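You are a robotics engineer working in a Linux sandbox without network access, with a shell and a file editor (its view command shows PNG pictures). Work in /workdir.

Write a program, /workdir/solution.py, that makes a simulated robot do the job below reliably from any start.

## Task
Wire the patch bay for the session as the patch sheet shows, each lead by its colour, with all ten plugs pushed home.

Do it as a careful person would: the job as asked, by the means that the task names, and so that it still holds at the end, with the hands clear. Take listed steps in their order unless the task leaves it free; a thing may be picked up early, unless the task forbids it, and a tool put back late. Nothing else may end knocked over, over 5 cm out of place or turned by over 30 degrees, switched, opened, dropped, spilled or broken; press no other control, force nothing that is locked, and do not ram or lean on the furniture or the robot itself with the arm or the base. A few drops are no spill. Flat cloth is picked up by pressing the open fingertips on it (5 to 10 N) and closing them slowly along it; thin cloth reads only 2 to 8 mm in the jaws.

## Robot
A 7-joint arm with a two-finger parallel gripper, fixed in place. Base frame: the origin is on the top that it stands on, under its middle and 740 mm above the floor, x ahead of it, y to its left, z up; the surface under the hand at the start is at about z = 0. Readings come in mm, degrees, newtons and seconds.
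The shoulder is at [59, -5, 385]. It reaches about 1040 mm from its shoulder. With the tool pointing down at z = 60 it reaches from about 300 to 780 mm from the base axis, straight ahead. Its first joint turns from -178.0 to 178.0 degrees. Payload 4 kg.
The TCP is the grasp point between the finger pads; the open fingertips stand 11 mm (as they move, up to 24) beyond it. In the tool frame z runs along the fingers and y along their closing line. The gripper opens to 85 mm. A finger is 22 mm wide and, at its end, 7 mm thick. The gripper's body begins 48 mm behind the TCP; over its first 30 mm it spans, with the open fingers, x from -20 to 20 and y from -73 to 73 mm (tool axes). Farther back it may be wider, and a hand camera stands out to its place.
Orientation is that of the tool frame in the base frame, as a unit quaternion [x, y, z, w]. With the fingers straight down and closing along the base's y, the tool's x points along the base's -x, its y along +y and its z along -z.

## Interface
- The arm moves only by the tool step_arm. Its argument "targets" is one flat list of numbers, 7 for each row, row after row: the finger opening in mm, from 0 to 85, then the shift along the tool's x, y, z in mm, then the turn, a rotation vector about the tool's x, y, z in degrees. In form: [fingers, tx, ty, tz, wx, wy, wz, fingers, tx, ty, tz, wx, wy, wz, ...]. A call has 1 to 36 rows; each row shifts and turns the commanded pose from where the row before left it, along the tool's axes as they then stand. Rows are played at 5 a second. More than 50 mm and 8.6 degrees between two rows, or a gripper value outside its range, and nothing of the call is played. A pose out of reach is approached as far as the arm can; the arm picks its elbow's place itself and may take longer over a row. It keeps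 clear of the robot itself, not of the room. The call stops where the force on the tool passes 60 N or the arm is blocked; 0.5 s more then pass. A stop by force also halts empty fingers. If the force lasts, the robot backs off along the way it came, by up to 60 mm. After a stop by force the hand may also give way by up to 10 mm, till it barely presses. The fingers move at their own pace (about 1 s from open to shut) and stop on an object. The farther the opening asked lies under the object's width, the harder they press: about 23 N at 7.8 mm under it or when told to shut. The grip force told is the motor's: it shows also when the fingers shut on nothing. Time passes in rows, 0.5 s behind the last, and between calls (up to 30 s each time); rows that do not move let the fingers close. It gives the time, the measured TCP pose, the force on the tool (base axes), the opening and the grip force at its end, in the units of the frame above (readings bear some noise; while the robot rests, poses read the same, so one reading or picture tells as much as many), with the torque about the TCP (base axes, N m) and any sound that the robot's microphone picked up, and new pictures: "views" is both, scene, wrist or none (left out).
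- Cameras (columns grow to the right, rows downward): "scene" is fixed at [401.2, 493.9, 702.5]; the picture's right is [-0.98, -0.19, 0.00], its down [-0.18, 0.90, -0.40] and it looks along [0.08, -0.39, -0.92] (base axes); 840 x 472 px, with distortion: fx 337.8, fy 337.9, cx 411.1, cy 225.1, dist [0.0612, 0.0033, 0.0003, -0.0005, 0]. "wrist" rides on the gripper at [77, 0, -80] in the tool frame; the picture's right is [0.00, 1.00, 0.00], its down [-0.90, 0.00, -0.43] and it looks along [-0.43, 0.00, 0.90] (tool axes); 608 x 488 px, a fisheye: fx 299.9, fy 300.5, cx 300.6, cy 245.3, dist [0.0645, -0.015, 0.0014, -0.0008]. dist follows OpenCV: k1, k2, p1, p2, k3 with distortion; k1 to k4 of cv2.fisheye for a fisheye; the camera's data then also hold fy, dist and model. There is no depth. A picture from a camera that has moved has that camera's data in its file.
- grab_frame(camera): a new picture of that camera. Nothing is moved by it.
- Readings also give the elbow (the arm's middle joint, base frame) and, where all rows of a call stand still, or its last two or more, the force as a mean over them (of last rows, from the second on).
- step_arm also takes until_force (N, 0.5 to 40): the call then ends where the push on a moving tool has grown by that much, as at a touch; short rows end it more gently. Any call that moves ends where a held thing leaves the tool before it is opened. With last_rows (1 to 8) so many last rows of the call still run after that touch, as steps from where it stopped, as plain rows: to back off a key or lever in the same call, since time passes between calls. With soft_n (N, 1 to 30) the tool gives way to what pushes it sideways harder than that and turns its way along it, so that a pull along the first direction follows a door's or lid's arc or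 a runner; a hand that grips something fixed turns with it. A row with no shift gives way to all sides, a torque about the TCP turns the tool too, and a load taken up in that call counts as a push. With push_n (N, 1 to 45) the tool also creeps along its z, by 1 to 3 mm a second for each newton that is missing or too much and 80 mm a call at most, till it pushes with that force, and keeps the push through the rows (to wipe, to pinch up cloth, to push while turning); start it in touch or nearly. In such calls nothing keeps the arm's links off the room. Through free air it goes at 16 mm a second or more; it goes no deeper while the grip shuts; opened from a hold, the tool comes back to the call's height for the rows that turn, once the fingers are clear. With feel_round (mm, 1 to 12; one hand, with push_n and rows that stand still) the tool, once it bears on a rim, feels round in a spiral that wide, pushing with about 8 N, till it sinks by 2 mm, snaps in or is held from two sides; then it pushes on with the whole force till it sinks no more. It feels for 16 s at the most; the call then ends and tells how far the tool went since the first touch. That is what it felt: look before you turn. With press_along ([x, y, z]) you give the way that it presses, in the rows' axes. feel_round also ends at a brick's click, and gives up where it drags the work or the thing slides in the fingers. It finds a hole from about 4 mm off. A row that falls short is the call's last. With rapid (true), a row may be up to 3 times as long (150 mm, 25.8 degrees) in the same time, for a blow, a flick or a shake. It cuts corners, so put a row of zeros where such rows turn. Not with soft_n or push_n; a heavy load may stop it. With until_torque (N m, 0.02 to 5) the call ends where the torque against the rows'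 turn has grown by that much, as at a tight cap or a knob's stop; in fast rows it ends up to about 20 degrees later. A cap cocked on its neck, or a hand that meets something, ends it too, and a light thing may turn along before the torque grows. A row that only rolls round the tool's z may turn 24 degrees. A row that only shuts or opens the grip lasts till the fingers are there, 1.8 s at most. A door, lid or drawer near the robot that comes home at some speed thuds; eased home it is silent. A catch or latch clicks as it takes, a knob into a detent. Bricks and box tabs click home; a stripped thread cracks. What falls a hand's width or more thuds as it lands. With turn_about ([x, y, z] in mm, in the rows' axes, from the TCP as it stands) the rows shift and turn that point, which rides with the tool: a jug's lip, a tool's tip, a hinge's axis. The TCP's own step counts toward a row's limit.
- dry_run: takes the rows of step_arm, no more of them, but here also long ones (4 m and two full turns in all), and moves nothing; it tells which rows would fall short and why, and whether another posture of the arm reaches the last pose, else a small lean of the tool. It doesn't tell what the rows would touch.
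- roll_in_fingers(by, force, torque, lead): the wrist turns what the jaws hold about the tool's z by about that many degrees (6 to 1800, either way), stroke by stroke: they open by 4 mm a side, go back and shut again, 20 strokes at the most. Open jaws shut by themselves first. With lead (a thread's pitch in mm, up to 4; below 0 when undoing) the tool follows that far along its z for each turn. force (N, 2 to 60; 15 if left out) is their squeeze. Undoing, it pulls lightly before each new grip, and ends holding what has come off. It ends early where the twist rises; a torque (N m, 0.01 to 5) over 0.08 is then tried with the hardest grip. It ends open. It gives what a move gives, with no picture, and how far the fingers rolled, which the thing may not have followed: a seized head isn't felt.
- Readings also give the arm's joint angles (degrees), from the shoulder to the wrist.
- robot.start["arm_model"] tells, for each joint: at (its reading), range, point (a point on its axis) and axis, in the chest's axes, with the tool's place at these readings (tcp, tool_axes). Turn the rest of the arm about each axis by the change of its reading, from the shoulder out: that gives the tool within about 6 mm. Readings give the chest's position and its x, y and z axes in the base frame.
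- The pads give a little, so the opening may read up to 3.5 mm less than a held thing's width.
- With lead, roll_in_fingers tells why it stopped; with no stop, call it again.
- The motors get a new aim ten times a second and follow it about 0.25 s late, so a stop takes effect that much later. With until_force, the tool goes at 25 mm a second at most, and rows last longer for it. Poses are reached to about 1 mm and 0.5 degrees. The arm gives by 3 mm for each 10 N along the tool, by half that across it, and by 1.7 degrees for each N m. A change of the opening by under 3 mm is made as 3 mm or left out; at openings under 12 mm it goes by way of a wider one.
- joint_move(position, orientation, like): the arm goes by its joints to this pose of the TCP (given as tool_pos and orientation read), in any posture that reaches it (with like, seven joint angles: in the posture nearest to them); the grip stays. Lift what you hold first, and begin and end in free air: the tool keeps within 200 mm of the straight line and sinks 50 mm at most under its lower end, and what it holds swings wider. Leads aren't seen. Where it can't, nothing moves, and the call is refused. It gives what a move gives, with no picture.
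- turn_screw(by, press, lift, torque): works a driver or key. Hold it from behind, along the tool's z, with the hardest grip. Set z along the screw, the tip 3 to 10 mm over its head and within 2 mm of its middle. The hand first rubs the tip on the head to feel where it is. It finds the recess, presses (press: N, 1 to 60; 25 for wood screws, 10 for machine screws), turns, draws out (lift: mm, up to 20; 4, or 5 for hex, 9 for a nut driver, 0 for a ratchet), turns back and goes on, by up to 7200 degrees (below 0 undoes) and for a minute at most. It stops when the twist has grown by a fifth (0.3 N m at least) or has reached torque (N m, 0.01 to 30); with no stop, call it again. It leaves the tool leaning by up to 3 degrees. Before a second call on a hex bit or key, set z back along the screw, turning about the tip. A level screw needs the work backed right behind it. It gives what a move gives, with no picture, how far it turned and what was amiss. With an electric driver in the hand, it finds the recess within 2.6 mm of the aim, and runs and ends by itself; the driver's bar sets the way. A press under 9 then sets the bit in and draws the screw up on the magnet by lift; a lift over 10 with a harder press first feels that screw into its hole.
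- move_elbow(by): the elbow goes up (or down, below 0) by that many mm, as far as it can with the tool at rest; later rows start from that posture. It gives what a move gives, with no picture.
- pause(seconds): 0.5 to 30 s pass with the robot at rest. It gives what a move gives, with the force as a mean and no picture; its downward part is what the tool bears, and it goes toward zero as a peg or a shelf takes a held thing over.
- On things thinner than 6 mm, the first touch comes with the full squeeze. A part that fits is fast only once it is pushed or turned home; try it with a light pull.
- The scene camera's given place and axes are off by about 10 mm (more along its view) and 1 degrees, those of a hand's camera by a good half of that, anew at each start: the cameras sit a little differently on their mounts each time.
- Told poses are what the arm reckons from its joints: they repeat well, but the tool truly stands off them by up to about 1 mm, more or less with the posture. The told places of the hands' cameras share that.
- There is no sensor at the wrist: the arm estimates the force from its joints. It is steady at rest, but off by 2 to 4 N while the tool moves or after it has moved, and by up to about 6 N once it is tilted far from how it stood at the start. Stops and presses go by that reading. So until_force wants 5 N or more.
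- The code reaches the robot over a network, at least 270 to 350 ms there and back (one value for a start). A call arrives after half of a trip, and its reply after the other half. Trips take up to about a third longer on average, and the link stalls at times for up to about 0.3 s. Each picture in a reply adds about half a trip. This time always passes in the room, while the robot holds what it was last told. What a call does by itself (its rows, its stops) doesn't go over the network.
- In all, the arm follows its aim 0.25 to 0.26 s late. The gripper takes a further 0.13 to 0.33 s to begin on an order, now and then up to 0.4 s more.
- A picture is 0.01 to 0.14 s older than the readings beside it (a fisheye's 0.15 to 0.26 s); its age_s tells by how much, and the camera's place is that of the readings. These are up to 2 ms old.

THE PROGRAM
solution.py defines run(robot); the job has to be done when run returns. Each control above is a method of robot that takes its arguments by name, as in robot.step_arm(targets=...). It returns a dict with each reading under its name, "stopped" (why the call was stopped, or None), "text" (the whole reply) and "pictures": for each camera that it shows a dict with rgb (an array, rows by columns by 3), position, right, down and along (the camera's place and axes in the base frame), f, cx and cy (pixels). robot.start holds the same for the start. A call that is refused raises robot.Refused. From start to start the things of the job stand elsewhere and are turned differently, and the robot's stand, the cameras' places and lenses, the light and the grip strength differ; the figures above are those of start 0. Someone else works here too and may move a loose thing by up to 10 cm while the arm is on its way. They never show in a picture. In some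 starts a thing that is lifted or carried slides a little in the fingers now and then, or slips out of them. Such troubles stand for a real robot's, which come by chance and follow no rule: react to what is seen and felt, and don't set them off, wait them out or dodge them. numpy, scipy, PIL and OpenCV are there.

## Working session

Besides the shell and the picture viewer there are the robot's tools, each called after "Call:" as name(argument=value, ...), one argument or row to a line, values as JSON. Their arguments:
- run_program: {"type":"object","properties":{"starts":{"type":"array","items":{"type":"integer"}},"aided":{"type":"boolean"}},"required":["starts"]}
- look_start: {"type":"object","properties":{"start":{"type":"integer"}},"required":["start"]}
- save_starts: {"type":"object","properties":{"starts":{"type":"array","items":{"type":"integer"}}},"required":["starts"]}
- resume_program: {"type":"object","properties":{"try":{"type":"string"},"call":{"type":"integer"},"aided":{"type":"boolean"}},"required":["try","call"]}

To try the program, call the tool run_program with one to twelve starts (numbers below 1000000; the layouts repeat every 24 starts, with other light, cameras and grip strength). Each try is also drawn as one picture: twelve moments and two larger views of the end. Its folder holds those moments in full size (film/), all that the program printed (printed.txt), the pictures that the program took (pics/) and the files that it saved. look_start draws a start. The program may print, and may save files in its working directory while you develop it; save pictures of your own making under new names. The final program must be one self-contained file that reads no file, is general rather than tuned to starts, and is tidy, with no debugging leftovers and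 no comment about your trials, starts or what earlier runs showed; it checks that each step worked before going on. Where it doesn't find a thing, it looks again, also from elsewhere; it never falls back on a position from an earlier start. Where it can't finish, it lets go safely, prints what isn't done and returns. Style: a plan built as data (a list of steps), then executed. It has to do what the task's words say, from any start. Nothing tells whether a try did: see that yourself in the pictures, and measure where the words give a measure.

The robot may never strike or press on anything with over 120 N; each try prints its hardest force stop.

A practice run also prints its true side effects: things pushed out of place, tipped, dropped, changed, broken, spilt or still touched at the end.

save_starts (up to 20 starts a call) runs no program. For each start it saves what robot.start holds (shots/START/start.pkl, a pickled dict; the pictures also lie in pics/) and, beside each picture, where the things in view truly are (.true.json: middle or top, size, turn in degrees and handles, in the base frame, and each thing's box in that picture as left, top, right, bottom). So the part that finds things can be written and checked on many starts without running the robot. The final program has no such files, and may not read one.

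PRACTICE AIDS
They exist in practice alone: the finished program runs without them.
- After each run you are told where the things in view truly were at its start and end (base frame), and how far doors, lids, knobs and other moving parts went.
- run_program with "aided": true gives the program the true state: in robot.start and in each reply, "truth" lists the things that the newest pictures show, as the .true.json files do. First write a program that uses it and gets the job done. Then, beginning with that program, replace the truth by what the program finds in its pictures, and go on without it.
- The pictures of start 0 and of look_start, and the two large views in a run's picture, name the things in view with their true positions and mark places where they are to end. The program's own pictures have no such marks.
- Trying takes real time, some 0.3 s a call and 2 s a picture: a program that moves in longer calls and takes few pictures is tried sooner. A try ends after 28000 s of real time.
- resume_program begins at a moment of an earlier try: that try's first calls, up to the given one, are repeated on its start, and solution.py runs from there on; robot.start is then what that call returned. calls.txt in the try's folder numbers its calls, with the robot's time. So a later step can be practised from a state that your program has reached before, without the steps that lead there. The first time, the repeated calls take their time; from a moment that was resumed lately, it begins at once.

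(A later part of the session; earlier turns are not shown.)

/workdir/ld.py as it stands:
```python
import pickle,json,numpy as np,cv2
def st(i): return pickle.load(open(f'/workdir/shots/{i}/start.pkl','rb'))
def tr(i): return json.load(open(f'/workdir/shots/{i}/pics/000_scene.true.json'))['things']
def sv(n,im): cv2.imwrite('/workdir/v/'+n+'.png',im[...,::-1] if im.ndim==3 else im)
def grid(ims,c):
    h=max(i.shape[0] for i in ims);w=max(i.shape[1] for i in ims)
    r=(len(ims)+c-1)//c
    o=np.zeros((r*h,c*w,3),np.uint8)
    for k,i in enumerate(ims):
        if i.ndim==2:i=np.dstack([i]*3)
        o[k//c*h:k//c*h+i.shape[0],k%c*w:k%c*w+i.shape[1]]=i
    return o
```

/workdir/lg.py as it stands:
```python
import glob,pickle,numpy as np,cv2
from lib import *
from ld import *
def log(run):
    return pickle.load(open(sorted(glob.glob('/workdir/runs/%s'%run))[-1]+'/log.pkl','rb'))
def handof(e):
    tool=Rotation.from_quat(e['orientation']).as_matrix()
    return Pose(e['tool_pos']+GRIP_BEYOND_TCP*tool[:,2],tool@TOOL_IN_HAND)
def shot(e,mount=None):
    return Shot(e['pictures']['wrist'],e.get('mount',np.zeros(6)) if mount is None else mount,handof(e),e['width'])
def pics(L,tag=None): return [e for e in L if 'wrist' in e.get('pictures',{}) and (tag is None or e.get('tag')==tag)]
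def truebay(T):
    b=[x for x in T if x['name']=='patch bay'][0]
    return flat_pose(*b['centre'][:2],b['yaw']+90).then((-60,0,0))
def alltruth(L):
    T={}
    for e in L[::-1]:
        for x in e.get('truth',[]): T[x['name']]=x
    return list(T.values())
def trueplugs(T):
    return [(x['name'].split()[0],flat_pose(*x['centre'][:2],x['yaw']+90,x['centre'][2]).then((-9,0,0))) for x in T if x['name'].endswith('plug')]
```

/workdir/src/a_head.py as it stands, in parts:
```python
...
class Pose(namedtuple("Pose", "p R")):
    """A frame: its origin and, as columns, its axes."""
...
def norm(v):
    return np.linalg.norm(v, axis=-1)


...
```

Call:
run_program(
  starts=[0,4,9,14],
  aided=true,
)

```text
start 0: the program ran to its end; ended at 368 s after 144 calls; force stops 0; side effects: none; picture: runs/013_start0/film.png
truly, at the start (base frame, mm): red patch lead middle [849.0, 168.0, 3.0]; red plug middle [812.0, 49.0, 7.0], turned 153.0 degrees; red plug middle [775.0, 68.0, 7.0], turned 153.0 degrees; yellow patch lead middle [255.0, 387.0, 3.0]; yellow plug middle [304.0, 272.0, 7.0], turned -166.0 degrees; yellow plug middle [263.0, 262.0, 7.0], turned -166.0 degrees; blue patch lead middle [209.0, 173.0, 3.0]; blue plug middle [179.0, 52.0, 7.0], turned 156.0 degrees; blue plug middle [141.0, 69.0, 7.0], turned 156.0 degrees; green patch lead middle [892.0, 296.0, 4.0]; green plug middle [906.0, 172.0, 7.0], turned 177.0 degrees; green plug middle [867.0, 174.0, 8.0], turned 178.0 degrees; white patch lead middle [83.0, 395.0, 3.0]; white plug middle [127.0, 279.0, 7.0], turned -169.0 degrees; white plug middle [86.0, 271.0, 7.0], turned -169.0 degrees; patch bay middle [537.0, 167.0, 46.0], turned 172.0 degrees
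truly, at the end (base frame, mm): red patch lead middle [639.0, 355.0, 20.0]; red plug middle [635.0, 255.0, 7.0], turned -155.0 degrees; red plug middle [615.0, 227.0, 32.0], turned 172.0 degrees; yellow patch lead middle [609.0, 330.0, 28.0]; yellow plug middle [533.0, 239.0, 71.0], turned 172.0 degrees; yellow plug middle [671.0, 219.0, 32.0], turned 173.0 degrees; blue patch lead middle [472.0, 391.0, 24.0]; blue plug middle [477.0, 247.0, 71.0], turned 172.0 degrees; blue plug middle [320.0, 390.0, 7.0], turned 102.0 degrees; green patch lead middle [913.0, 344.0, 3.0]; green plug middle [955.0, 227.0, 7.0], turned -168.0 degrees; green plug middle [938.0, 225.0, 7.0], turned -157.0 degrees; white patch lead middle [450.0, 372.0, 35.0]; white plug middle [449.0, 250.0, 32.0], turned 172.0 degrees; white plug middle [422.0, 254.0, 71.0], turned 172.0 degrees; patch bay middle [537.0, 167.0, 46.0], turned 172.0 degrees
0.2) roll 0.0 11.8
#99 255s ring {}
#100 259s     enter tip [ 1.7  0.3 -0.1] turn [-0.2  0.3  0.2] F [-5.2  1.5 -0.2] []
#101 262s     enter tip [ 3.  -0.5 -4.7] turn [-0.3  0.3  0. ] F [-3.4  1.6 -3.1] []
#102 265s     enter tip [ 2.  -0.3  2. ] turn [-0.2  0.3  0. ] F [-5.   0.6 -0.8] []
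#103 268s     enter tip [1.8 2.3 0.2] turn [-0.1  0.4  0.2] F [-6.1  2.1 -2.6] []
#104 271s     enter tip [ 1.8 -2.6 -0.4] turn [-0.   0.6  0.2] F [-5.5  0.9  0. ] []
#105 273s TROUBLE the plug did not find its socket
#107 276s ===== red ('in', 1)
#107 276s choose [(([133., 292.]), -19, (14, -5.0, 26.0)), (([119., 253.]), -18, (34, -5.0, 26.0))]
#108 279s choose []
#109 281s choose []
#110 286s choose []
#111 290s choose [(([-56., 153.]), 0, (121, -5.0, 20.0)), (([-59., 201.]), 26, (4, -5.0, 26.0))]
#112 293s choose [(([-57., 203.]), 26, (6, -5.0, 26.0)), (([-53., 153.]), 5, (50, -5.0, 26.0))]
#115 300s grip True [-0.1 -0.6  0.9] 14.0 [ 5.2  0.  -2.1] [ 1. -3.  0.] [-1.43  0.91 -1.4 ]
#117 305s high (([0., 0., 0.]), 0.0) roll 0.0 4.2
#118 308s ring {}
#119 311s     enter tip [ 3.4 -0.5 -1.4] turn [-0.1  0.4 -0.1] F [-6.   1.1 -2.4] []
#120 314s     enter tip [ 6.7 -0.1 -2.6] turn [ 0.1 -0.1 -0.1] F [-1.9  0.8 -0.6] []
#121 317s     push tip [20.6 -0.1 -2.3] turn [0.5 0.2 0.2] F [-11.6   0.   -1.9] []
#122 319s     push tip [26.3 -0.  -1.9] turn [0.5 0.  0.2] F [-12.    0.2  -0.1] []
#123 321s     push tip [31.7 -0.3 -1.7] turn [ 0.4 -0.4 -0.1] F [-10.3   0.1  -0.1] ['snap']
#124 323s     relax tip [31.7 -0.3 -1.8] turn [ 0.2 -0.1  0. ] F [-1.8  2.  -1.3] ['snap']
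#126 327s ===== green ('out', 1)
#126 327s choose [(([ -0., 325.]), 5, (32, -5.0, 26.0)), (([ -4., 364.]), 5, (56, -5.0, 26.0))]
#127 330s choose [(([-55., 384.]), 13, (160, 37.0, 18.4)), (([-55., 368.]), 23, (176, 37.0, 18.4))]
#128 333s choose [(([-55., 383.]), 13, (160, 37.0, 18.4)), (([-54., 366.]), 22, (165, 37.0, 18.4))]
#133 343s grip True [ 0.7 -0.3  4.3] 0.0 [-37.5  -0.   -5.6] [  3. -33.  -0.] [-1.88  1.38 -1.45]
#133 343s TROUBLE the fingers did not close on the green plug
#135 347s ===== green ('in', 2)
#135 347s choose [(([-55., 383.]), 13, (160, 37.0, 18.4)), (([-54., 366.]), 22, (155, 37.0, 18.4))]
#136 350s choose [(([-57., 381.]), 30, (166, 37.0, 18.4)), (([-62., 399.]), 18, (168, 37.0, 18.4))]
#141 360s grip True [0.  0.6 4.6] 0.0 [-37.2  -0.   -7. ] [ 13. -33.   0.] [-2.88  1.77 -1.16]
#141 360s TROUBLE the fingers did not close on the green plug
#144 368s end































6

start 4: the program ran to its end; ended at 386 s after 154 calls; force stops 0; side effects: none; picture: runs/013_start4/film.png
truly, at the start (base frame, mm): red patch lead middle [828.0, -207.0, 3.0]; red plug middle [753.0, -308.0, 7.0], turned 135.0 degrees; red plug middle [725.0, -276.0, 7.0], turned 132.0 degrees; yellow patch lead middle [544.0, 96.0, 3.0]; yellow plug middle [464.0, -1.0, 7.0], turned 131.0 degrees; yellow plug middle [437.0, 30.0, 7.0], turned 132.0 degrees; blue patch lead middle [398.0, 18.0, 3.0]; blue plug middle [314.0, -73.0, 7.0], turned 106.0 degrees; blue plug middle [302.0, -33.0, 7.0], turned 106.0 degrees; green patch lead middle [869.0, -292.0, 3.0]; green plug middle [853.0, -416.0, 7.0], turned 163.0 degrees; green plug middle [813.0, -404.0, 7.0], turned 164.0 degrees; white patch lead middle [278.0, 107.0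, 3.0]; white plug middle [184.0, 24.0, 7.0], turned 122.0 degrees; white plug middle [162.0, 60.0, 7.0], turned 122.0 degrees
truly, at the end (base frame, mm): red patch lead middle [742.0, -218.0, 31.0]; red plug middle [664.0, -308.0, 71.0], turned 133.0 degrees; red plug middle [691.0, -326.0, 7.0], turned 164.0 degrees; yellow patch lead middle [732.0, -203.0, 9.0]; yellow plug middle [612.0, -182.0, 7.0], turned 73.0 degrees; yellow plug middle [645.0, -288.0, 32.0], turned 134.0 degrees; blue patch lead middle [552.0, -35.0, 36.0]; blue plug middle [509.0, -146.0, 71.0], turned 134.0 degrees; blue plug middle [452.0, -85.0, 32.0], turned 133.0 degrees; green patch lead middle [677.0, -157.0, 29.0]; green plug middle [568.0, -207.0, 32.0], turned 133.0 degrees; green plug middle [630.0, -263.0, 71.0], turned 133.0 degrees; white patch lead middle [563.0, -12.0, 60.0]; white plug middle [476.0, -71.0, 14.0], turned 118.0 degrees; white plug middle [471.0, -105.0, 71.0], turned 134.0 degrees; patch bay middle [507.0, -245.0, 46.0], turned 134.0 degrees
107 272s choose []
#108 275s choose [(([-43., 161.]), 20, (265, -43.0, 17.0))]
#109 280s choose [(([-40., 166.]), 24, (170, -43.0, 17.0))]
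#114 296s grip True [-0.6  0.2  4.5] 7.3 [43.7 -0.  -4.7] [ 0.  0. -0.] [-5.    2.72 14.51]
   # 115 STOP stopped in row 3: the held thing left the tool; the commanded pose is now the measured one [707.8, -254.8, 67.5] [-0.1, -0.6, -5.1] [-29.1, 77.5, -29.1, 36.6, 29.9, 70.6, 79.1]
#115 297s TROUBLE the plug could not be lifted
#117 302s ===== green ('out', 1)
#117 302s choose [(([-57., 320.]), 29, (36, -5.0, 26.0)), (([-78., 357.]), 28, (164, 37.0, 18.4))]
#118 304s choose [(([-55., 322.]), 30, (53, -5.0, 26.0)), (([-77., 358.]), 29, (164, 37.0, 18.4))]
#123 314s grip True [-0.3 -0.4  3. ] 13.6 [ 5.5 -0.  -5.9] [ -7. -23.   0.] [0.06 1.46 0.01]
#125 320s high (([0., 0., 0.]), -0.2) roll 0.0 12.5
#126 323s ring {}
#127 326s     enter tip [ 7.1 -0.1 -0.5] turn [ 0.  -0.3 -0.6] F [ 0.7 -0.5  1.4] []
#128 329s     push tip [20.3 -0.2 -0.2] turn [ 0.1  0.2 -0.3] F [-10.4  -2.3   1.5] []
#129 331s     push tip [22.3 -0.   0.2] turn [0.1 0.6 0.2] F [-16.3  -2.5   2.1] []
   # 130 STOP stopped in row 5: the held thing left the tool; the commanded pose is now the measured one [634.8, -263.6, 101.6] [-0.6, 1.0, 3.2] [-34.5, 64.6, -24.4, 60.6, 26.5, 60.2, 52.7]
#130 333s     push tip [37.2  3.   7.1] turn [ 0.  -0.9 -0.5] F [-0.6 -2.   2.5] []
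#131 335s     push tip [37.2  3.6  6.8] turn [ 0.4 -0.8 -0.2] F [-5.7 -2.2 13. ] []
#132 337s     relax tip [37.3  3.4  6.4] turn [ 0.4 -0.2 -0.1] F [0.7 1.2 8.9] []
#134 341s TROUBLE the plug did not go home
#136 345s ===== green ('in', 2)
#136 345s choose [(([-56., 321.]), 30, (36, -5.0, 26.0)), (([-78., 357.]), 29, (164, 37.0, 18.4))]
#137 348s choose [(([-141.,  258.]), 66, (41, -5.0, 26.0))]
#138 350s choose [(([-141.,  259.]), 67, (32, -5.0, 26.0))]
#143 360s grip True [0.4 0.1 1.1] 13.6 [ 4.5  0.  -7.1] [ -4. -17.   1.] [1.48 0.92 0.72]
#145 365s high (([ 1., -0.,  0.]), -0.2) roll 0.0 11.5
#146 368s ring {}
#147 371s     enter tip [ 7.5  0.1 -0.7] turn [-0.3 -0.1 -0. ] F [ 0.3 -0.6 -0.1] []
#148 374s     push tip [20.9  0.4 -1.4] turn [ 0.3 -0.   0.4] F [-12.2   0.4  -0.5] []
#149 376s     push tip [28.1  0.5 -1.1] turn [ 0.1 -0.3  0.3] F [-8.2  0.7  0.3] []
#150 378s     push tip [32.2  0.4 -1.3] turn [ 0.3 -0.5  0. ] F [-8.9 -1.6  0.3] ['snap']
#151 380s     relax tip [32.4  0.4 -0.9] turn [ 0.  -0.   0.3] F [-1.8  0.5 -3.3] ['snap']
#154 386s end































6

start 9: the program ran to its end; ended at 449 s after 172 calls; force stops 0; side effects: none; picture: runs/013_start9/film.png
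truly, at the start (base frame, mm): red patch lead middle [688.0, 406.0, 3.0]; red plug middle [718.0, 284.0, 7.0], turned -176.0 degrees; red plug middle [676.0, 281.0, 7.0], turned -176.0 degrees; yellow patch lead middle [275.0, 341.0, 3.0]; yellow plug middle [311.0, 220.0, 7.0], turned -173.0 degrees; yellow plug middle [269.0, 215.0, 7.0], turned -173.0 degrees; blue patch lead middle [153.0, 195.0, 3.0]; blue plug middle [195.0, 86.0, 7.0], turned -155.0 degrees; blue plug middle [157.0, 69.0, 7.0], turned -155.0 degrees; green patch lead middle [888.0, 178.0, 3.0]; green plug middle [909.0, 55.0, 7.0], turned 180.0 degrees; green plug middle [867.0, 55.0, 7.0], turned 180.0 degrees; white patch lead middle [30.0, 368.0, 3.0]; white plug middle [112.0, 274.0, 7.0], turned -149.0 degrees; white plug middle [77.0, 252.0, 7.0], turned -149.0 degrees; patch bay middle [537.0, 156.0, 46.0], turned 180.0 degrees
truly, at the end (base frame, mm): red patch lead middle [681.0, 340.0, 26.0]; red plug middle [691.0, 225.0, 71.0], turned 180.0 degrees; red plug middle [727.0, 226.0, 7.0], turned -149.0 degrees; yellow patch lead middle [588.0, 327.0, 27.0]; yellow plug middle [524.0, 226.0, 71.0], turned 179.0 degrees; yellow plug middle [663.0, 225.0, 32.0], turned -180.0 degrees; blue patch lead middle [435.0, 336.0, 29.0]; blue plug middle [384.0, 227.0, 32.0], turned 179.0 degrees; blue plug middle [467.0, 227.0, 71.0], turned 180.0 degrees; green patch lead middle [596.0, 335.0, 31.0]; green plug middle [552.0, 226.0, 32.0], turned -180.0 degrees; green plug middle [635.0, 225.0, 71.0], turned 180.0 degrees; white patch lead middle [419.0, 347.0, 42.0]; white plug middle [439.0, 227.0, 32.0], turned 180.0 degrees; white plug middle [411.0, 227.0, 71.0], turned 180.0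 degrees; patch bay middle [537.0, 156.0, 46.0], turned 180.0 degrees
] turn [ 0.2 -0.4 -0.1] F [-10.6  -0.6   0.1] ['snap']
#112 282s     relax tip [30.2  0.2 -1.2] turn [0.2 0.1 0.1] F [-1.2  1.4 -2.5] ['snap']
#114 286s ===== red ('in', 1)
#115 288s choose [(([-50., 130.]), 9, (159, -5.0, 26.0))]
#116 292s choose []
#117 295s choose [(([-50., 129.]), 8, (172, -5.0, 26.0))]
#118 299s choose []
#119 302s choose [(([-50., 131.]), 11, (181, -43.0, 13))]
#120 307s choose []
#121 311s choose [(([-50., 123.]), 1, (177, -5.0, 26.0))]
#122 316s choose []
#123 319s choose []
#124 322s choose []
#125 328s choose []
#126 331s choose []
#127 334s choose []
#128 339s choose []
#129 342s choose []
#130 346s choose []
#131 351s choose []
#132 354s choose []
#133 358s choose []
#133 358s TROUBLE no loose red plug was found within reach
#135 361s ===== green ('out', 1)
#135 361s choose [(([147., 373.]), 1, (36, -5.0, 26.0))]
#136 364s choose [(([148., 372.]), 0, (74, -5.0, 26.0)), (([148., 331.]), 1, (34, -5.0, 26.0))]
#137 366s choose [(([148., 330.]), 0, (63, -5.0, 20.0)), (([149., 373.]), 0, (76, -5.0, 26.0))]
#142 376s grip True [ 0.3 -0.3  1. ] 14.1 [ 4.9  0.  -5. ] [ -0. -18.   0.] [-0.88 -1.28 -1.12]
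#144 383s high (([-0.5,  0. ,  0. ]), 0.0) roll 0.0 11.9
#145 385s ring {}
#146 388s     enter tip [ 6.7 -0.1 -0.7] turn [ 0.1 -0.2 -0.2] F [ 0.9 -0.3 -1.6] []
#147 391s     push tip [19.5  0.2 -0.6] turn [ 0.4 -0.1  0.1] F [-10.4  -0.3  -1.1] []
#148 393s     push tip [28.  -0.1 -0.7] turn [ 0.1 -0.6 -0.2] F [-7.9  0.5  0.2] []
#149 395s     push tip [30.3  0.1 -0.9] turn [ 0.3 -0.2  0. ] F [-9.7 -1.3  0.2] ['snap']
#150 397s     relax tip [30.3  0.3 -0.9] turn [0.2 0.1 0.2] F [-0.2  1.6 -2.4] ['snap']
#152 401s ===== green ('in', 2)
#153 403s choose []
#154 406s choose []
#155 409s choose [(([-134.,  247.]), 68, (24, -5.0, 26.0))]
#156 413s choose [(([-133.,  249.]), 68, (24, -5.0, 26.0))]
#161 422s grip True [-0.   0.3  1.1] 14.1 [ 5.2 -0.  -6.1] [ -1. -16.   1.] [-1.11 -0.2   0.42]
#163 428s high (([1.5, 0. , 0. ]), 0.2) roll -18.0 -4.3
#164 430s ring {}
#165 434s     enter tip [ 6.9  0.5 -0.4] turn [-0.  -0.2 -0.4] F [-1.  -1.4 -1.6] []
#166 437s     push tip [20.4  0.1 -1.9] turn [ 0.3 -0.1 -0.2] F [-11.8  -1.4  -1.9] []
#167 439s     push tip [28.7 -0.2 -2. ] turn [-0.1 -0.6 -0.3] F [-9.1 -2.5 -1.3] []
#168 441s     push tip [32.4 -0.3 -2.2] turn [ 0.1 -0.7 -0.4] F [-10.3  -3.2  -0.9] ['snap']
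#169 443s     relax tip [32.5 -0.2 -2.2] turn [ 0.2 -0.  -0. ] F [-2.  -1.  -4.9] ['snap']
#172 449s end































9

start 14: the program ran to its end; ended at 343 s after 134 calls; force stops 0; side effects: none; picture: runs/013_start14/film.png
truly, at the start (base frame, mm): red patch lead middle [747.0, -368.0, 3.0]; red plug middle [657.0, -455.0, 7.0], turned 125.0 degrees; red plug middle [633.0, -421.0, 7.0], turned 125.0 degrees; yellow patch lead middle [591.0, 9.0, 4.0]; yellow plug middle [480.0, -48.0, 7.0], turned 106.0 degrees; yellow plug middle [465.0, -1.0, 7.0], turned 104.0 degrees; blue patch lead middle [433.0, -12.0, 3.0]; blue plug middle [325.0, -71.0, 7.0], turned 109.0 degrees; blue plug middle [309.0, -32.0, 7.0], turned 111.0 degrees; green patch lead middle [874.0, -393.0, 3.0]; green plug middle [810.0, -500.0, 7.0], turned 139.0 degrees; green plug middle [778.0, -473.0, 7.0], turned 139.0 degrees; white patch lead middle [343.0, 223.0, 3.0]; white plug middle [288.0, 110.0, 7.0], turned 144.0 degrees; white plug middle [254.0, 135.0, 7.0], turned 144.0 degrees; patch sheet middle [327.0, -390.0, 133.0], turned 136.0 degrees
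truly, at the end (base frame, mm): red patch lead middle [694.0, -153.0, 16.0]; red plug middle [596.0, -242.0, 32.0], turned 135.0 degrees; red plug middle [766.0, -261.0, 8.0], turned -154.0 degrees; yellow patch lead middle [702.0, -138.0, 9.0]; yellow plug middle [636.0, -281.0, 32.0], turned 136.0 degrees; yellow plug middle [578.0, -29.0, 8.0], turned 54.0 degrees; blue patch lead middle [553.0, -54.0, 29.0]; blue plug middle [496.0, -143.0, 71.0], turned 136.0 degrees; blue plug middle [437.0, -85.0, 32.0], turned 135.0 degrees; green patch lead middle [875.0, -395.0, 3.0]; green plug middle [810.0, -500.0, 7.0], turned 139.0 degrees; green plug middle [786.0, -482.0, 7.0], turned 143.0 degrees; white patch lead middle [543.0, -15.0, 39.0]; white plug middle [484.0, -116.0, 32.0], turned 136.0 degrees; white plug middle [457.0, -104.0, 71.0], turned 136.0 degrees; patch bay middle [497.0, -242.0, 46.0], turned 135.0 degrees
ed ('out', 0)
#94 241s choose [(([ 97., 264.]), -12, (34, -5.0, 26.0)), (([ 89., 223.]), -12, None)]
#95 246s choose [(([ 98., 265.]), -10, (117, -5.0, 20.0)), (([ 89., 223.]), -12, None)]
#98 256s grip True [-0.7  0.3  0.5] 13.9 [ 5.7 -0.  -5.3] [ 14. -22.   1.] [-0.7   0.3  -0.53]
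#100 263s high None roll 0.0 0.6
#100 263s TROUBLE the bay is no longer where it was
   # 101 HEARD thud
#102 266s ===== red ('in', 1)
#102 266s choose [(([ 98., 265.]), -10, (99, -5.0, 26.0)), (([ 89., 223.]), -12, None)]
#103 272s choose [(([-103.,  225.]), 47, (50, -5.0, 26.0)), (([-78., 155.]), -5, (36, -5.0, 26.0))]
#104 276s choose [(([-100.,  226.]), 46, (14, -5.0, 26.0)), (([-74., 154.]), -6, (0, -5.0, 26.0))]
#107 282s grip True [0.2 0.8 0.2] 13.6 [ 4.9 -0.  -0.5] [ 0.  0. -0.] [-0.36  0.78 -0.8 ]
#109 287s high (([ 4.5, -0. ,  0. ]), -0.2) roll 0.0 3.9
#110 290s ring {}
#111 294s     enter tip [ 7.1  1.  -0.7] turn [ 0.2 -0.2 -0. ] F [ 0.6 -2.4 -1.9] []
#112 296s     push tip [20.1  0.6 -1.3] turn [ 0.1 -0.2 -0. ] F [-11.3  -3.4  -2. ] []
#113 298s     push tip [27.9  0.7 -1.4] turn [-0.  -0.4  0.1] F [-9.7 -3.8 -0.2] []
#114 300s     push tip [30.9  0.8 -1.4] turn [-0.1 -0.6  0.3] F [-9.2 -4.  -0.8] ['snap']
#115 302s     relax tip [30.8  0.8 -1.5] turn [-0.   0.3 -0. ] F [ 0.4 -2.3 -4.1] ['snap']
#117 306s ===== green ('out', 1)
#117 306s choose [(([ 20., 360.]), 1, (40, -5.0, 26.0)), (([ 18., 402.]), 1, (160, 37.0, 18.4))]
#118 310s choose [(([ 19., 360.]), 2, (68, -5.0, 26.0)), (([ 16., 402.]), 2, (160, 37.0, 18.4))]
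   # 123 STOP stopped in row 2: the held thing left the tool; the commanded pose is now the measured one [777.7, -455.0, 31.6] [0.0, 1.6, -1.2] [-35.1, 86.2, -23.7, 26.8, 37.3, 43.8, 65.0]
#123 320s grip True [-0.4  0.4  3.3] 0.0 [ 4.9 -0.  -9.2] [-18. -20.   0.] [-0.71  1.07 -0.07]
#123 320s TROUBLE the fingers did not close on the green plug
#125 323s ===== green ('in', 2)
#125 323s choose [(([ 19., 360.]), 2, (40, -5.0, 26.0)), (([ 16., 402.]), 2, (160, 37.0, 18.4))]
#126 326s choose [(([ 20., 367.]), 4, (78, -5.0, 26.0)), (([ 17., 401.]), 2, (160, 37.0, 18.4))]
   # 131 STOP stopped in row 2: the held thing left the tool; the commanded pose is now the measured one [782.3, -461.3, 33.0] [-0.3, 1.5, 0.7] [-34.9, 87.8, -24.3, 22.4, 35.5, 45.7, 70.1]
#131 336s grip True [ 0.2 -0.3  3.2] 0.0 [ 4.2 -0.  -9.9] [-17. -21.  -0.] [-0.14  1.12  0.9 ]
#131 336s TROUBLE the fingers did not close on the green plug
#134 342s end































5
```

```bash
cd /workdir; for s in 0 4; do echo "--- $s"; grep -v -e relax -e 'choose \[\]' runs/013_start$s/printed.txt | sed -e 's/turn \[[^]]*\]//' -e 's/  */ /g' -e 's/ \[\]//' | cut -c1-130 | head -$((s==0?38:74)) | tail -$((s==0?20:74)); done
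```

```text
--- 0
#34 93s push tip [28.4 -0.1 -0.1] F [-8.5 -0.3 0.6]
#35 95s push tip [30. -0.1 -0.1] F [-10.5 -0.9 0.7] ['snap']
#38 100s ===== blue ('in', 5)
#38 100s choose [(([ 213., -335.]), -16, (25, -5.0, 26.0))]
#39 105s choose [(([ 215., -336.]), -16, (30, -5.0, 26.0)), (([ 204., -377.]), -16, (170, -43.0, 17.0))]
#42 112s grip True [-0.7 -0.8 -0.1] 13.6 [ 5.3 0. -7.5] [-22. 12. -1.] [ 0.79 0.76 -0.33]
#44 118s high None roll 0.0 14.4
#44 118s TROUBLE the bay is no longer where it was
 # 45 HEARD thud
#46 122s ===== blue ('out', 4)
#46 122s choose [(([ 215., -336.]), -16, (30, -5.0, 26.0)), (([ 204., -377.]), -16, (170, -43.0, 17.0))]
#49 132s choose [(([-105., -306.]), -39, (0, -5.0, 26.0)), (([ -68., -166.]), 2, (3, -5.0, 26.0))]
#50 135s choose [(([ -66., -165.]), 3, (0, -5.0, 26.0)), (([-102., -306.]), -39, (2, -5.0, 26.0))]
#53 142s grip True [ 0.9 0.6 -0.1] 14.0 [ 4.2 -0. -0.4] [0. 0. 0.] [-0.53 1.34 -0.94]
#55 146s high (([-2., -0., 0.]), 0.2) roll 0.0 10.3
#56 149s ring {}
#57 152s enter tip [ 7.8 0.2 -1.1] F [-0.5 0.5 -0.3]
#58 155s push tip [20.5 0.3 -1.4] F [-14. -0.5 -0.3]
#59 157s push tip [29.1 -0. -1.1] F [-10. -2.1 1.5]
#60 159s push tip [31.1 0.1 -1.1] F [-11.3 -2.6 -0.1] ['snap']
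--- 4
#9 31s ===== yellow ('out', 3)
#9 31s choose [(([ -87., -208.]), -4, (0, -5.0, 26.0)), (([ -89., -248.]), -1, (0, -5.0, 26.0))]
#10 35s choose [(([ -85., -207.]), -3, (0, -5.0, 26.0)), (([ -88., -247.]), -1, (75, -5.0, 26.0))]
#13 42s grip True [-0.6 -0.3 0.3] 13.6 [ 5.7 0. -0.7] [0. 0. 0.] [2.62 0.45 0.53]
#15 47s high None roll 0.0 11.8
#15 47s TROUBLE the bay is no longer where it was
 # 16 HEARD thud
#17 51s ===== yellow ('in', 0)
#17 51s choose [(([ -85., -207.]), -3, (0, -5.0, 26.0)), (([ -88., -247.]), -1, (0, -5.0, 26.0))]
#18 53s choose [(([-109., -167.]), -42, (0, -5.0, 26.0)), (([-58., -31.]), -3, (65, -5.0, 26.0))]
#19 56s choose [(([-109., -167.]), -43, (0, -5.0, 26.0)), (([-57., -30.]), -2, (17, -5.0, 26.0))]
#22 62s grip True [ 0.7 -0.3 -0.5] 13.6 [4.5 0. 0. ] [0. 0. 0.] [ 1.17 -1.25 0.67]
#24 68s high (([-0.5, -0. , 0. ]), 0.6) roll 0.0 3.5
#25 71s ring {}
#26 74s enter tip [ 6.8 0. -0.6] F [ 0.8 -0.4 -1. ]
#27 77s push tip [21. -0.4 -1.2] F [-8.2 0.2 -1.6]
#28 79s push tip [26.9 -0.1 -0.8] F [-7.4 -1.1 0.4]
#29 82s push tip [30.9 0.1 -0.6] F [-6.4 -1.6 1.8]
#30 84s push tip [32.7 -0.2 -0.5] F [-8.9 -0.7 1.3] ['snap']
#33 89s ===== blue ('in', 5)
#33 89s choose [(([ 51., -292.]), -28, (5, -5.0, 26.0)), (([ 71., -255.]), -28, (14, -5.0, 26.0))]
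#34 93s choose [(([ 52., -292.]), -28, (5, -5.0, 26.0)), (([ 71., -255.]), -28, (14, -5.0, 26.0))]
#37 99s grip True [ 0.2 -0.1 -0.5] 13.6 [ 4.6 0. -1.1] [-1. 5. 0.] [ 1.39 -1.62 0.04]
#39 105s high (([0., 0., 0.]), -0.4) roll 0.0 7.1
#40 108s ring {}
#41 111s enter tip [ 6.9 -0. -0.5] F [-2. -0.3 1.1]
#42 114s push tip [19.5 0.2 -1.6] F [-12.9 -4.7 -2. ]
#43 116s push tip [26.7 0.3 -1.8] F [-13.4 -3.5 1.7]
#44 118s push tip [30.9 0.3 -1.4] F [-11.8 -4.3 2. ] ['snap']
#47 124s ===== blue ('out', 4)
#48 126s choose [(([ -28., -243.]), -71, (0, -5.0, 26.0))]
#49 130s choose [(([ -28., -242.]), -70, (0, -5.0, 26.0))]
#52 136s grip True [-0.8 -1. 0. ] 13.6 [ 5.9 0. -0.4] [ 0. 0. -0.] [-0.6 -0.75 0.48]
#54 142s high (([0., 0., 0.]), 0.0) roll 0.0 11.9
#55 145s ring {}
#56 148s enter tip [ 5.8 0.2 -0.7] F [-2.3 -1.1 -2.4]
#57 151s push tip [20. 0.1 -1.2] F [-13.8 -3.2 0.7]
#58 153s push tip [27.4 0.2 -1.4] F [-12.1 -3.4 0.7]
#59 155s push tip [30.7 0.3 -1.2] F [-11.6 -4. 0.3] ['snap']
#62 161s ===== white ('in', 4)
#62 161s choose [(([ 90., -458.]), -12, (25, -5.0, 26.0)), (([ 99., -417.]), -12, (25, -5.0, 26.0))]
#63 164s choose [(([ 93., -458.]), -12, (25, -5.0, 26.0)), (([ 102., -417.]), -13, (25, -5.0, 26.0))]
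#66 170s grip True [-0.1 0.5 0.5] 14.1 [ 4.5 -0. -7.4] [-13. 21. 0.] [ 1.01 -0.06 0.99]
#68 178s high None roll 27.0 -1.3
#68 178s TROUBLE the bay is no longer where it was
#70 182s ===== white ('out', 5)
#70 182s choose [(([ 93., -458.]), -12, (25, -5.0, 26.0)), (([ 102., -417.]), -13, (25, -5.0, 26.0))]
#73 190s choose [(([-159., -264.]), -61, (0, -5.0, 26.0))]
#74 194s choose [(([-158., -265.]), -61, (0, -5.0, 26.0)), (([-46., -60.]), 13, (89, -5.0, 26.0))]
#77 200s grip True [-0.5 -1. 0.2] 13.6 [ 5.6 0. -0.8] [0. 0. 0.] [1.16 0.77 0.28]
#79 206s high (([0., 0., 0.]), -0.2) roll 0.0 11.7
#80 208s ring {}
#81 212s enter tip [ 6.5 0.2 -0.9] F [-0.3 -1.7 -2.1]
#82 214s push tip [20.5 0.4 -1.9] F [-12.7 -5.5 0.9]
#83 216s push tip [26.2 0.4 -1.4] F [-12.5 -5.5 1.8]
#84 219s push tip [30.6 0.1 -1.5] F [-12. -5.8 2.9]
#85 221s push tip [32.8 0.3 -1.6] F [-16.3 -7.2 1.9] ['snap']
#88 226s ===== red ('out', 0)
#88 226s choose [(([-84., 214.]), 1, (14, -5.0, 26.0)), (([-86., 173.]), -1, (4, -5.0, 26.0))]
#89 229s choose [(([-83., 174.]), -1, (134, 37.0, 13)), (([-81., 215.]), 1, (24, -5.0, 20.0))]
#90 231s choose [(([-84., 173.]), -1, (138, 37.0, 13)), (([-82., 214.]), 1, (32, -5.0, 20.0))]
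#93 238s grip True [-0.8 -0.1 0.1] 13.6 [ 5.8 0. -3. ] [-6. -6. -0.] [ 0.67 -0.02 1.03]
#95 242s high (([-0.5, -0. , 0. ]), 0.4) roll 0.0 12.3
#96 245s ring {}
#97 248s enter tip [ 7.5 0.4 -0.8] F [ 0.3 -2.8 -0.6]
#98 252s push tip [21.5 0.2 -0.9] F [-10.1 -3.1 1. ]
#99 254s push tip [28.5 0.1 -0.8] F [-7.8 -2.3 1. ]
#100 256s push tip [32.7 0. -0.9] F [-5.5 -3.7 1. ] ['snap']
#103 262s ===== red ('in', 1)
#108 275s choose [(([-43., 161.]), 20, (265, -43.0, 17.0))]
#109 280s choose [(([-40., 166.]), 24, (170, -43.0, 17.0))]
#114 296s grip True [-0.6 0.2 4.5] 7.3 [43.7 -0. -4.7] [ 0. 0. -0.] [-5. 2.72 14.51]
 # 115 STOP stopped in row 3: the held thing left the tool; the commanded pose is now the measured one [707.8, -254.8, 67.5] [-0.1
#115 297s TROUBLE the plug could not be lifted
```

```bash
cd /workdir && cat > sl.py <<'E'
# sl.py RUN tags|#calls scale [crop x0,y0,x1,y1]
import sys
from lg import *
ims=[]
sc=float(sys.argv[3]) if len(sys.argv)>3 else .75
for run in sys.argv[1].split(','):
  L=log(run); sel=sys.argv[2].split(',')
  for n,e in enumerate(L):
    if 'wrist' in e.get('pictures',{}) and (e.get('tag') in sel or str(n) in sel):
        im=e['pictures']['wrist']['rgb']
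        if len(sys.argv)>4: x0,y0,x1,y1=map(int,sys.argv[4].split(',')); im=im[y0:y1,x0:x1]
        im=cv2.resize(np.ascontiguousarray(im),None,fx=sc,fy=sc,interpolation=cv2.INTER_AREA if sc<1 else cv2.INTER_CUBIC); cv2.putText(im,str(n),(3,16),0,.6,(255,0,255),2); ims.append(im)
sv('a',grid(ims,max(1,min(len(ims),1850//ims[0].shape[1]))))
E
python3 sl.py 013_start4 grip,standoff 1.3 232,100,372,380
```

```text
(no output)
```

View /workdir/v/a.png

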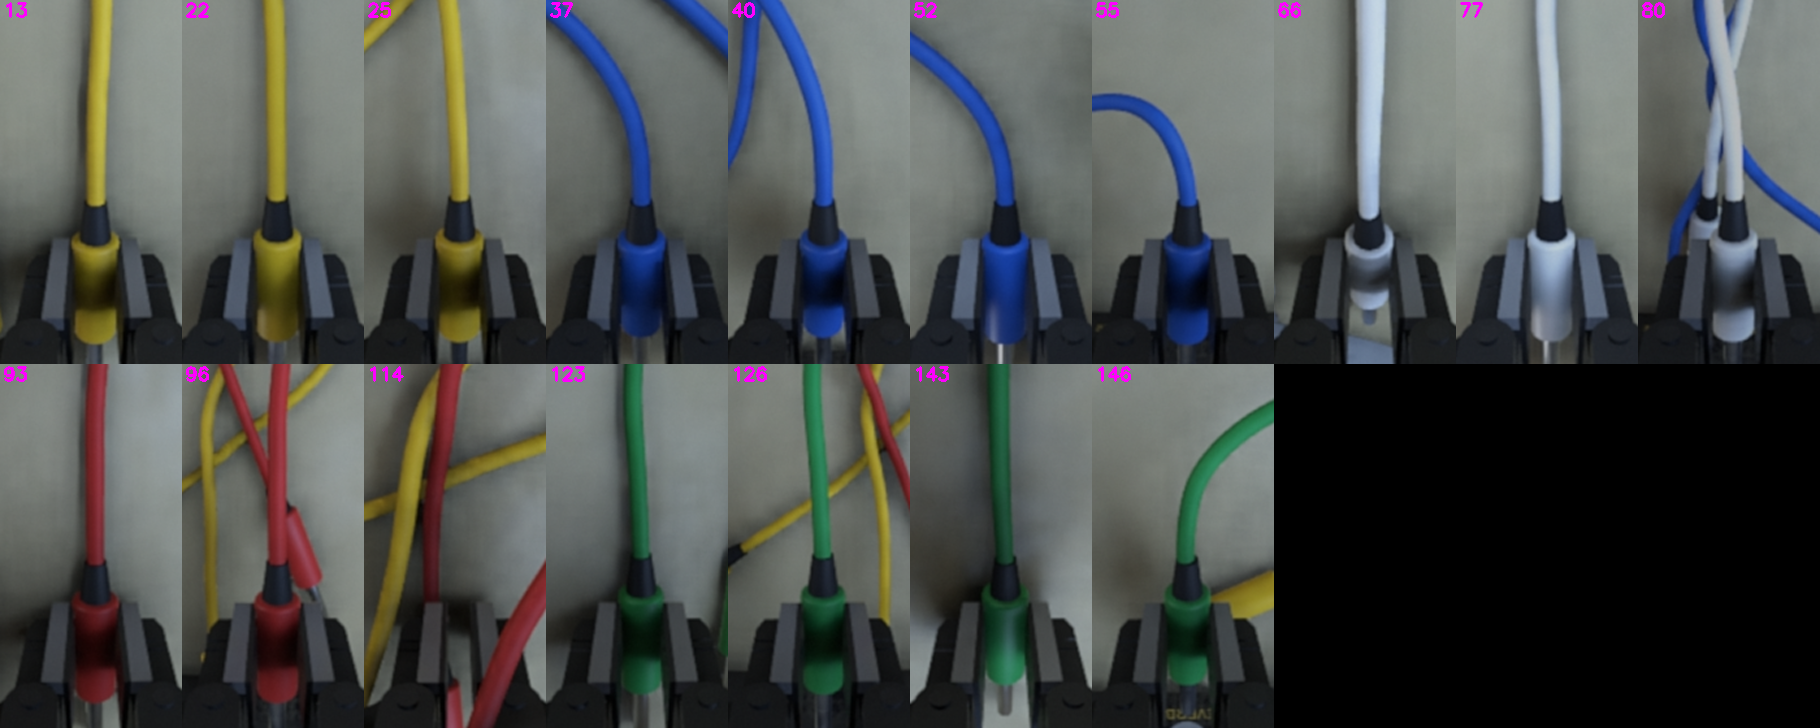

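```bash
cd /workdir && cat > cl.py <<'E'
import sys
from lg import *
np.set_printoptions(precision=1,suppress=True,linewidth=200)
L=log(sys.argv[1]); a,b=map(int,sys.argv[2].split(':'))
for n in range(a,b+1):
    e=L[n]; h=handof(e); A=Pose(*e['aim'])
    print(n,h.p,'err',h.p-A.p,'w',e['width'],'F',e.get('mean force',e.get('wrist_force')),'j',[round(x) for x in e.get('joint angles',[])],(e.get('stopped') or '')[:40],[(P.p,round(P.yaw)) for c,P in trueplugs(e.get('truth',[])) if e['pictures'] and norm(P.p-h.p)<60])
E
python3 cl.py 013_start14 118:124; python3 cl.py 013_start4 119:123; python3 - <<'E'
from lg import *
ims=[]
for r,n in (('013_start14',118),('013_start14',123),('013_start14',100),('013_start4',15),('013_start4',68),('013_start0',44),('013_start0',99),('013_start9',172)):
    ims.append(cv2.resize(log(r)[n]['pictures']['wrist']['rgb'],None,fx=.75,fy=.75,interpolation=cv2.INTER_AREA))
sv('a',grid(ims,4))
E
grep -B3 -A1 '^#99 ' runs/013_start0/printed.txt
```

```text
118 [ 753.4 -433.8  108.6] err [ 6.1 -5.9  2.1] w 26.4 F [0.58, 0.61, -0.69] j [-37, 70, -22, 47, 39, 42, 57]  []
119 [ 776.2 -453.6   30.4] err [-0.3  0.1 -0.4] w 26.4 F [1.14, 0.77, -1.33] j [-36, 82, -23, 34, 38, 41, 62]  []
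120 [ 782.7 -458.7   16.1] err [0.5 0.2 0.4] w 26.4 F [0.67, 0.92, -1.32] j [-35, 86, -23, 28, 38, 43, 64]  []
121 [ 782.5 -458.7   15.8] err [0.2 0.2 0.1] w 17.1 F [-0.83, 0.87, -1.73] j [-35, 86, -24, 27, 37, 44, 65]  []
122 [ 783.5 -459.3   13.5] err [0.3 0.5 0.6] w 17.1 F [-0.49, 0.69, -1.55] j [-35, 86, -24, 27, 37, 44, 65]  []
123 [ 783.6 -460.4   16.1] err [ 0.4 -0.5  3.3] w 0.0 F [-0.71, 1.07, -0.07] j [-35, 86, -24, 27, 37, 44, 65] stopped in row 2: the held thing left th [(array([ 815.9, -493.2,    7. ]), -131), (array([ 788.5, -471.9,    7. ]), -128)]
124 [ 783.6 -460.4   16. ] err [ 0.4 -0.5  3.2] w 26.0 F [0.23, 1.49, -1.67] j [-35, 86, -24, 27, 37, 44, 65]  []
119 [ 805.6 -387.4   30.4] err [-0.6  0.4 -0.2] w 26.4 F [0.89, 1.52, -0.14] j [-36, 85, -32, 28, 31, 47, 96]  []
120 [ 812.6 -389.4   14.9] err [-0.4  0.4  0.1] w 26.4 F [1.56, 2.22, -0.22] j [-35, 88, -32, 22, 30, 49, 98]  []
121 [ 813.1 -389.2   15.1] err [0.1 0.5 0.2] w 17.2 F [0.76, 1.99, -0.71] j [-34, 88, -32, 22, 31, 50, 98]  []
122 [ 814.  -389.5   13. ] err [-0.1  0.6  0.6] w 17.2 F [0.08, 1.43, -0.43] j [-34, 89, -32, 21, 30, 50, 98]  []
123 [ 814.9 -389.8   12.7] err [0.8 0.3 0.3] w 13.6 F [0.06, 1.46, 0.01] j [-34, 89, -32, 20, 30, 50, 98]  [(array([ 855.6, -407.4,    7. ]), -107), (array([ 815.5, -395.3,    7. ]), -106)]
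#93 240s choose [(([132., 292.]), -19, (32, -5.0, 20.0)), (([118., 253.]), -18, (106, -5.0, 20.0))]
#96 246s grip True [-0.4 -0.3  0.2] 13.6 [ 5.4  0.  -2.7] [-4. -8.  0.] [ 0.24  1.51 -1.01]
#98 253s high (([0.5, 0. , 0. ]), 0.2) roll 0.0 11.8
#99 255s ring {}
#100 259s     enter tip [ 1.7  0.3 -0.1] turn [-0.2  0.3  0.2] F [-5.2  1.5 -0.2] []
```

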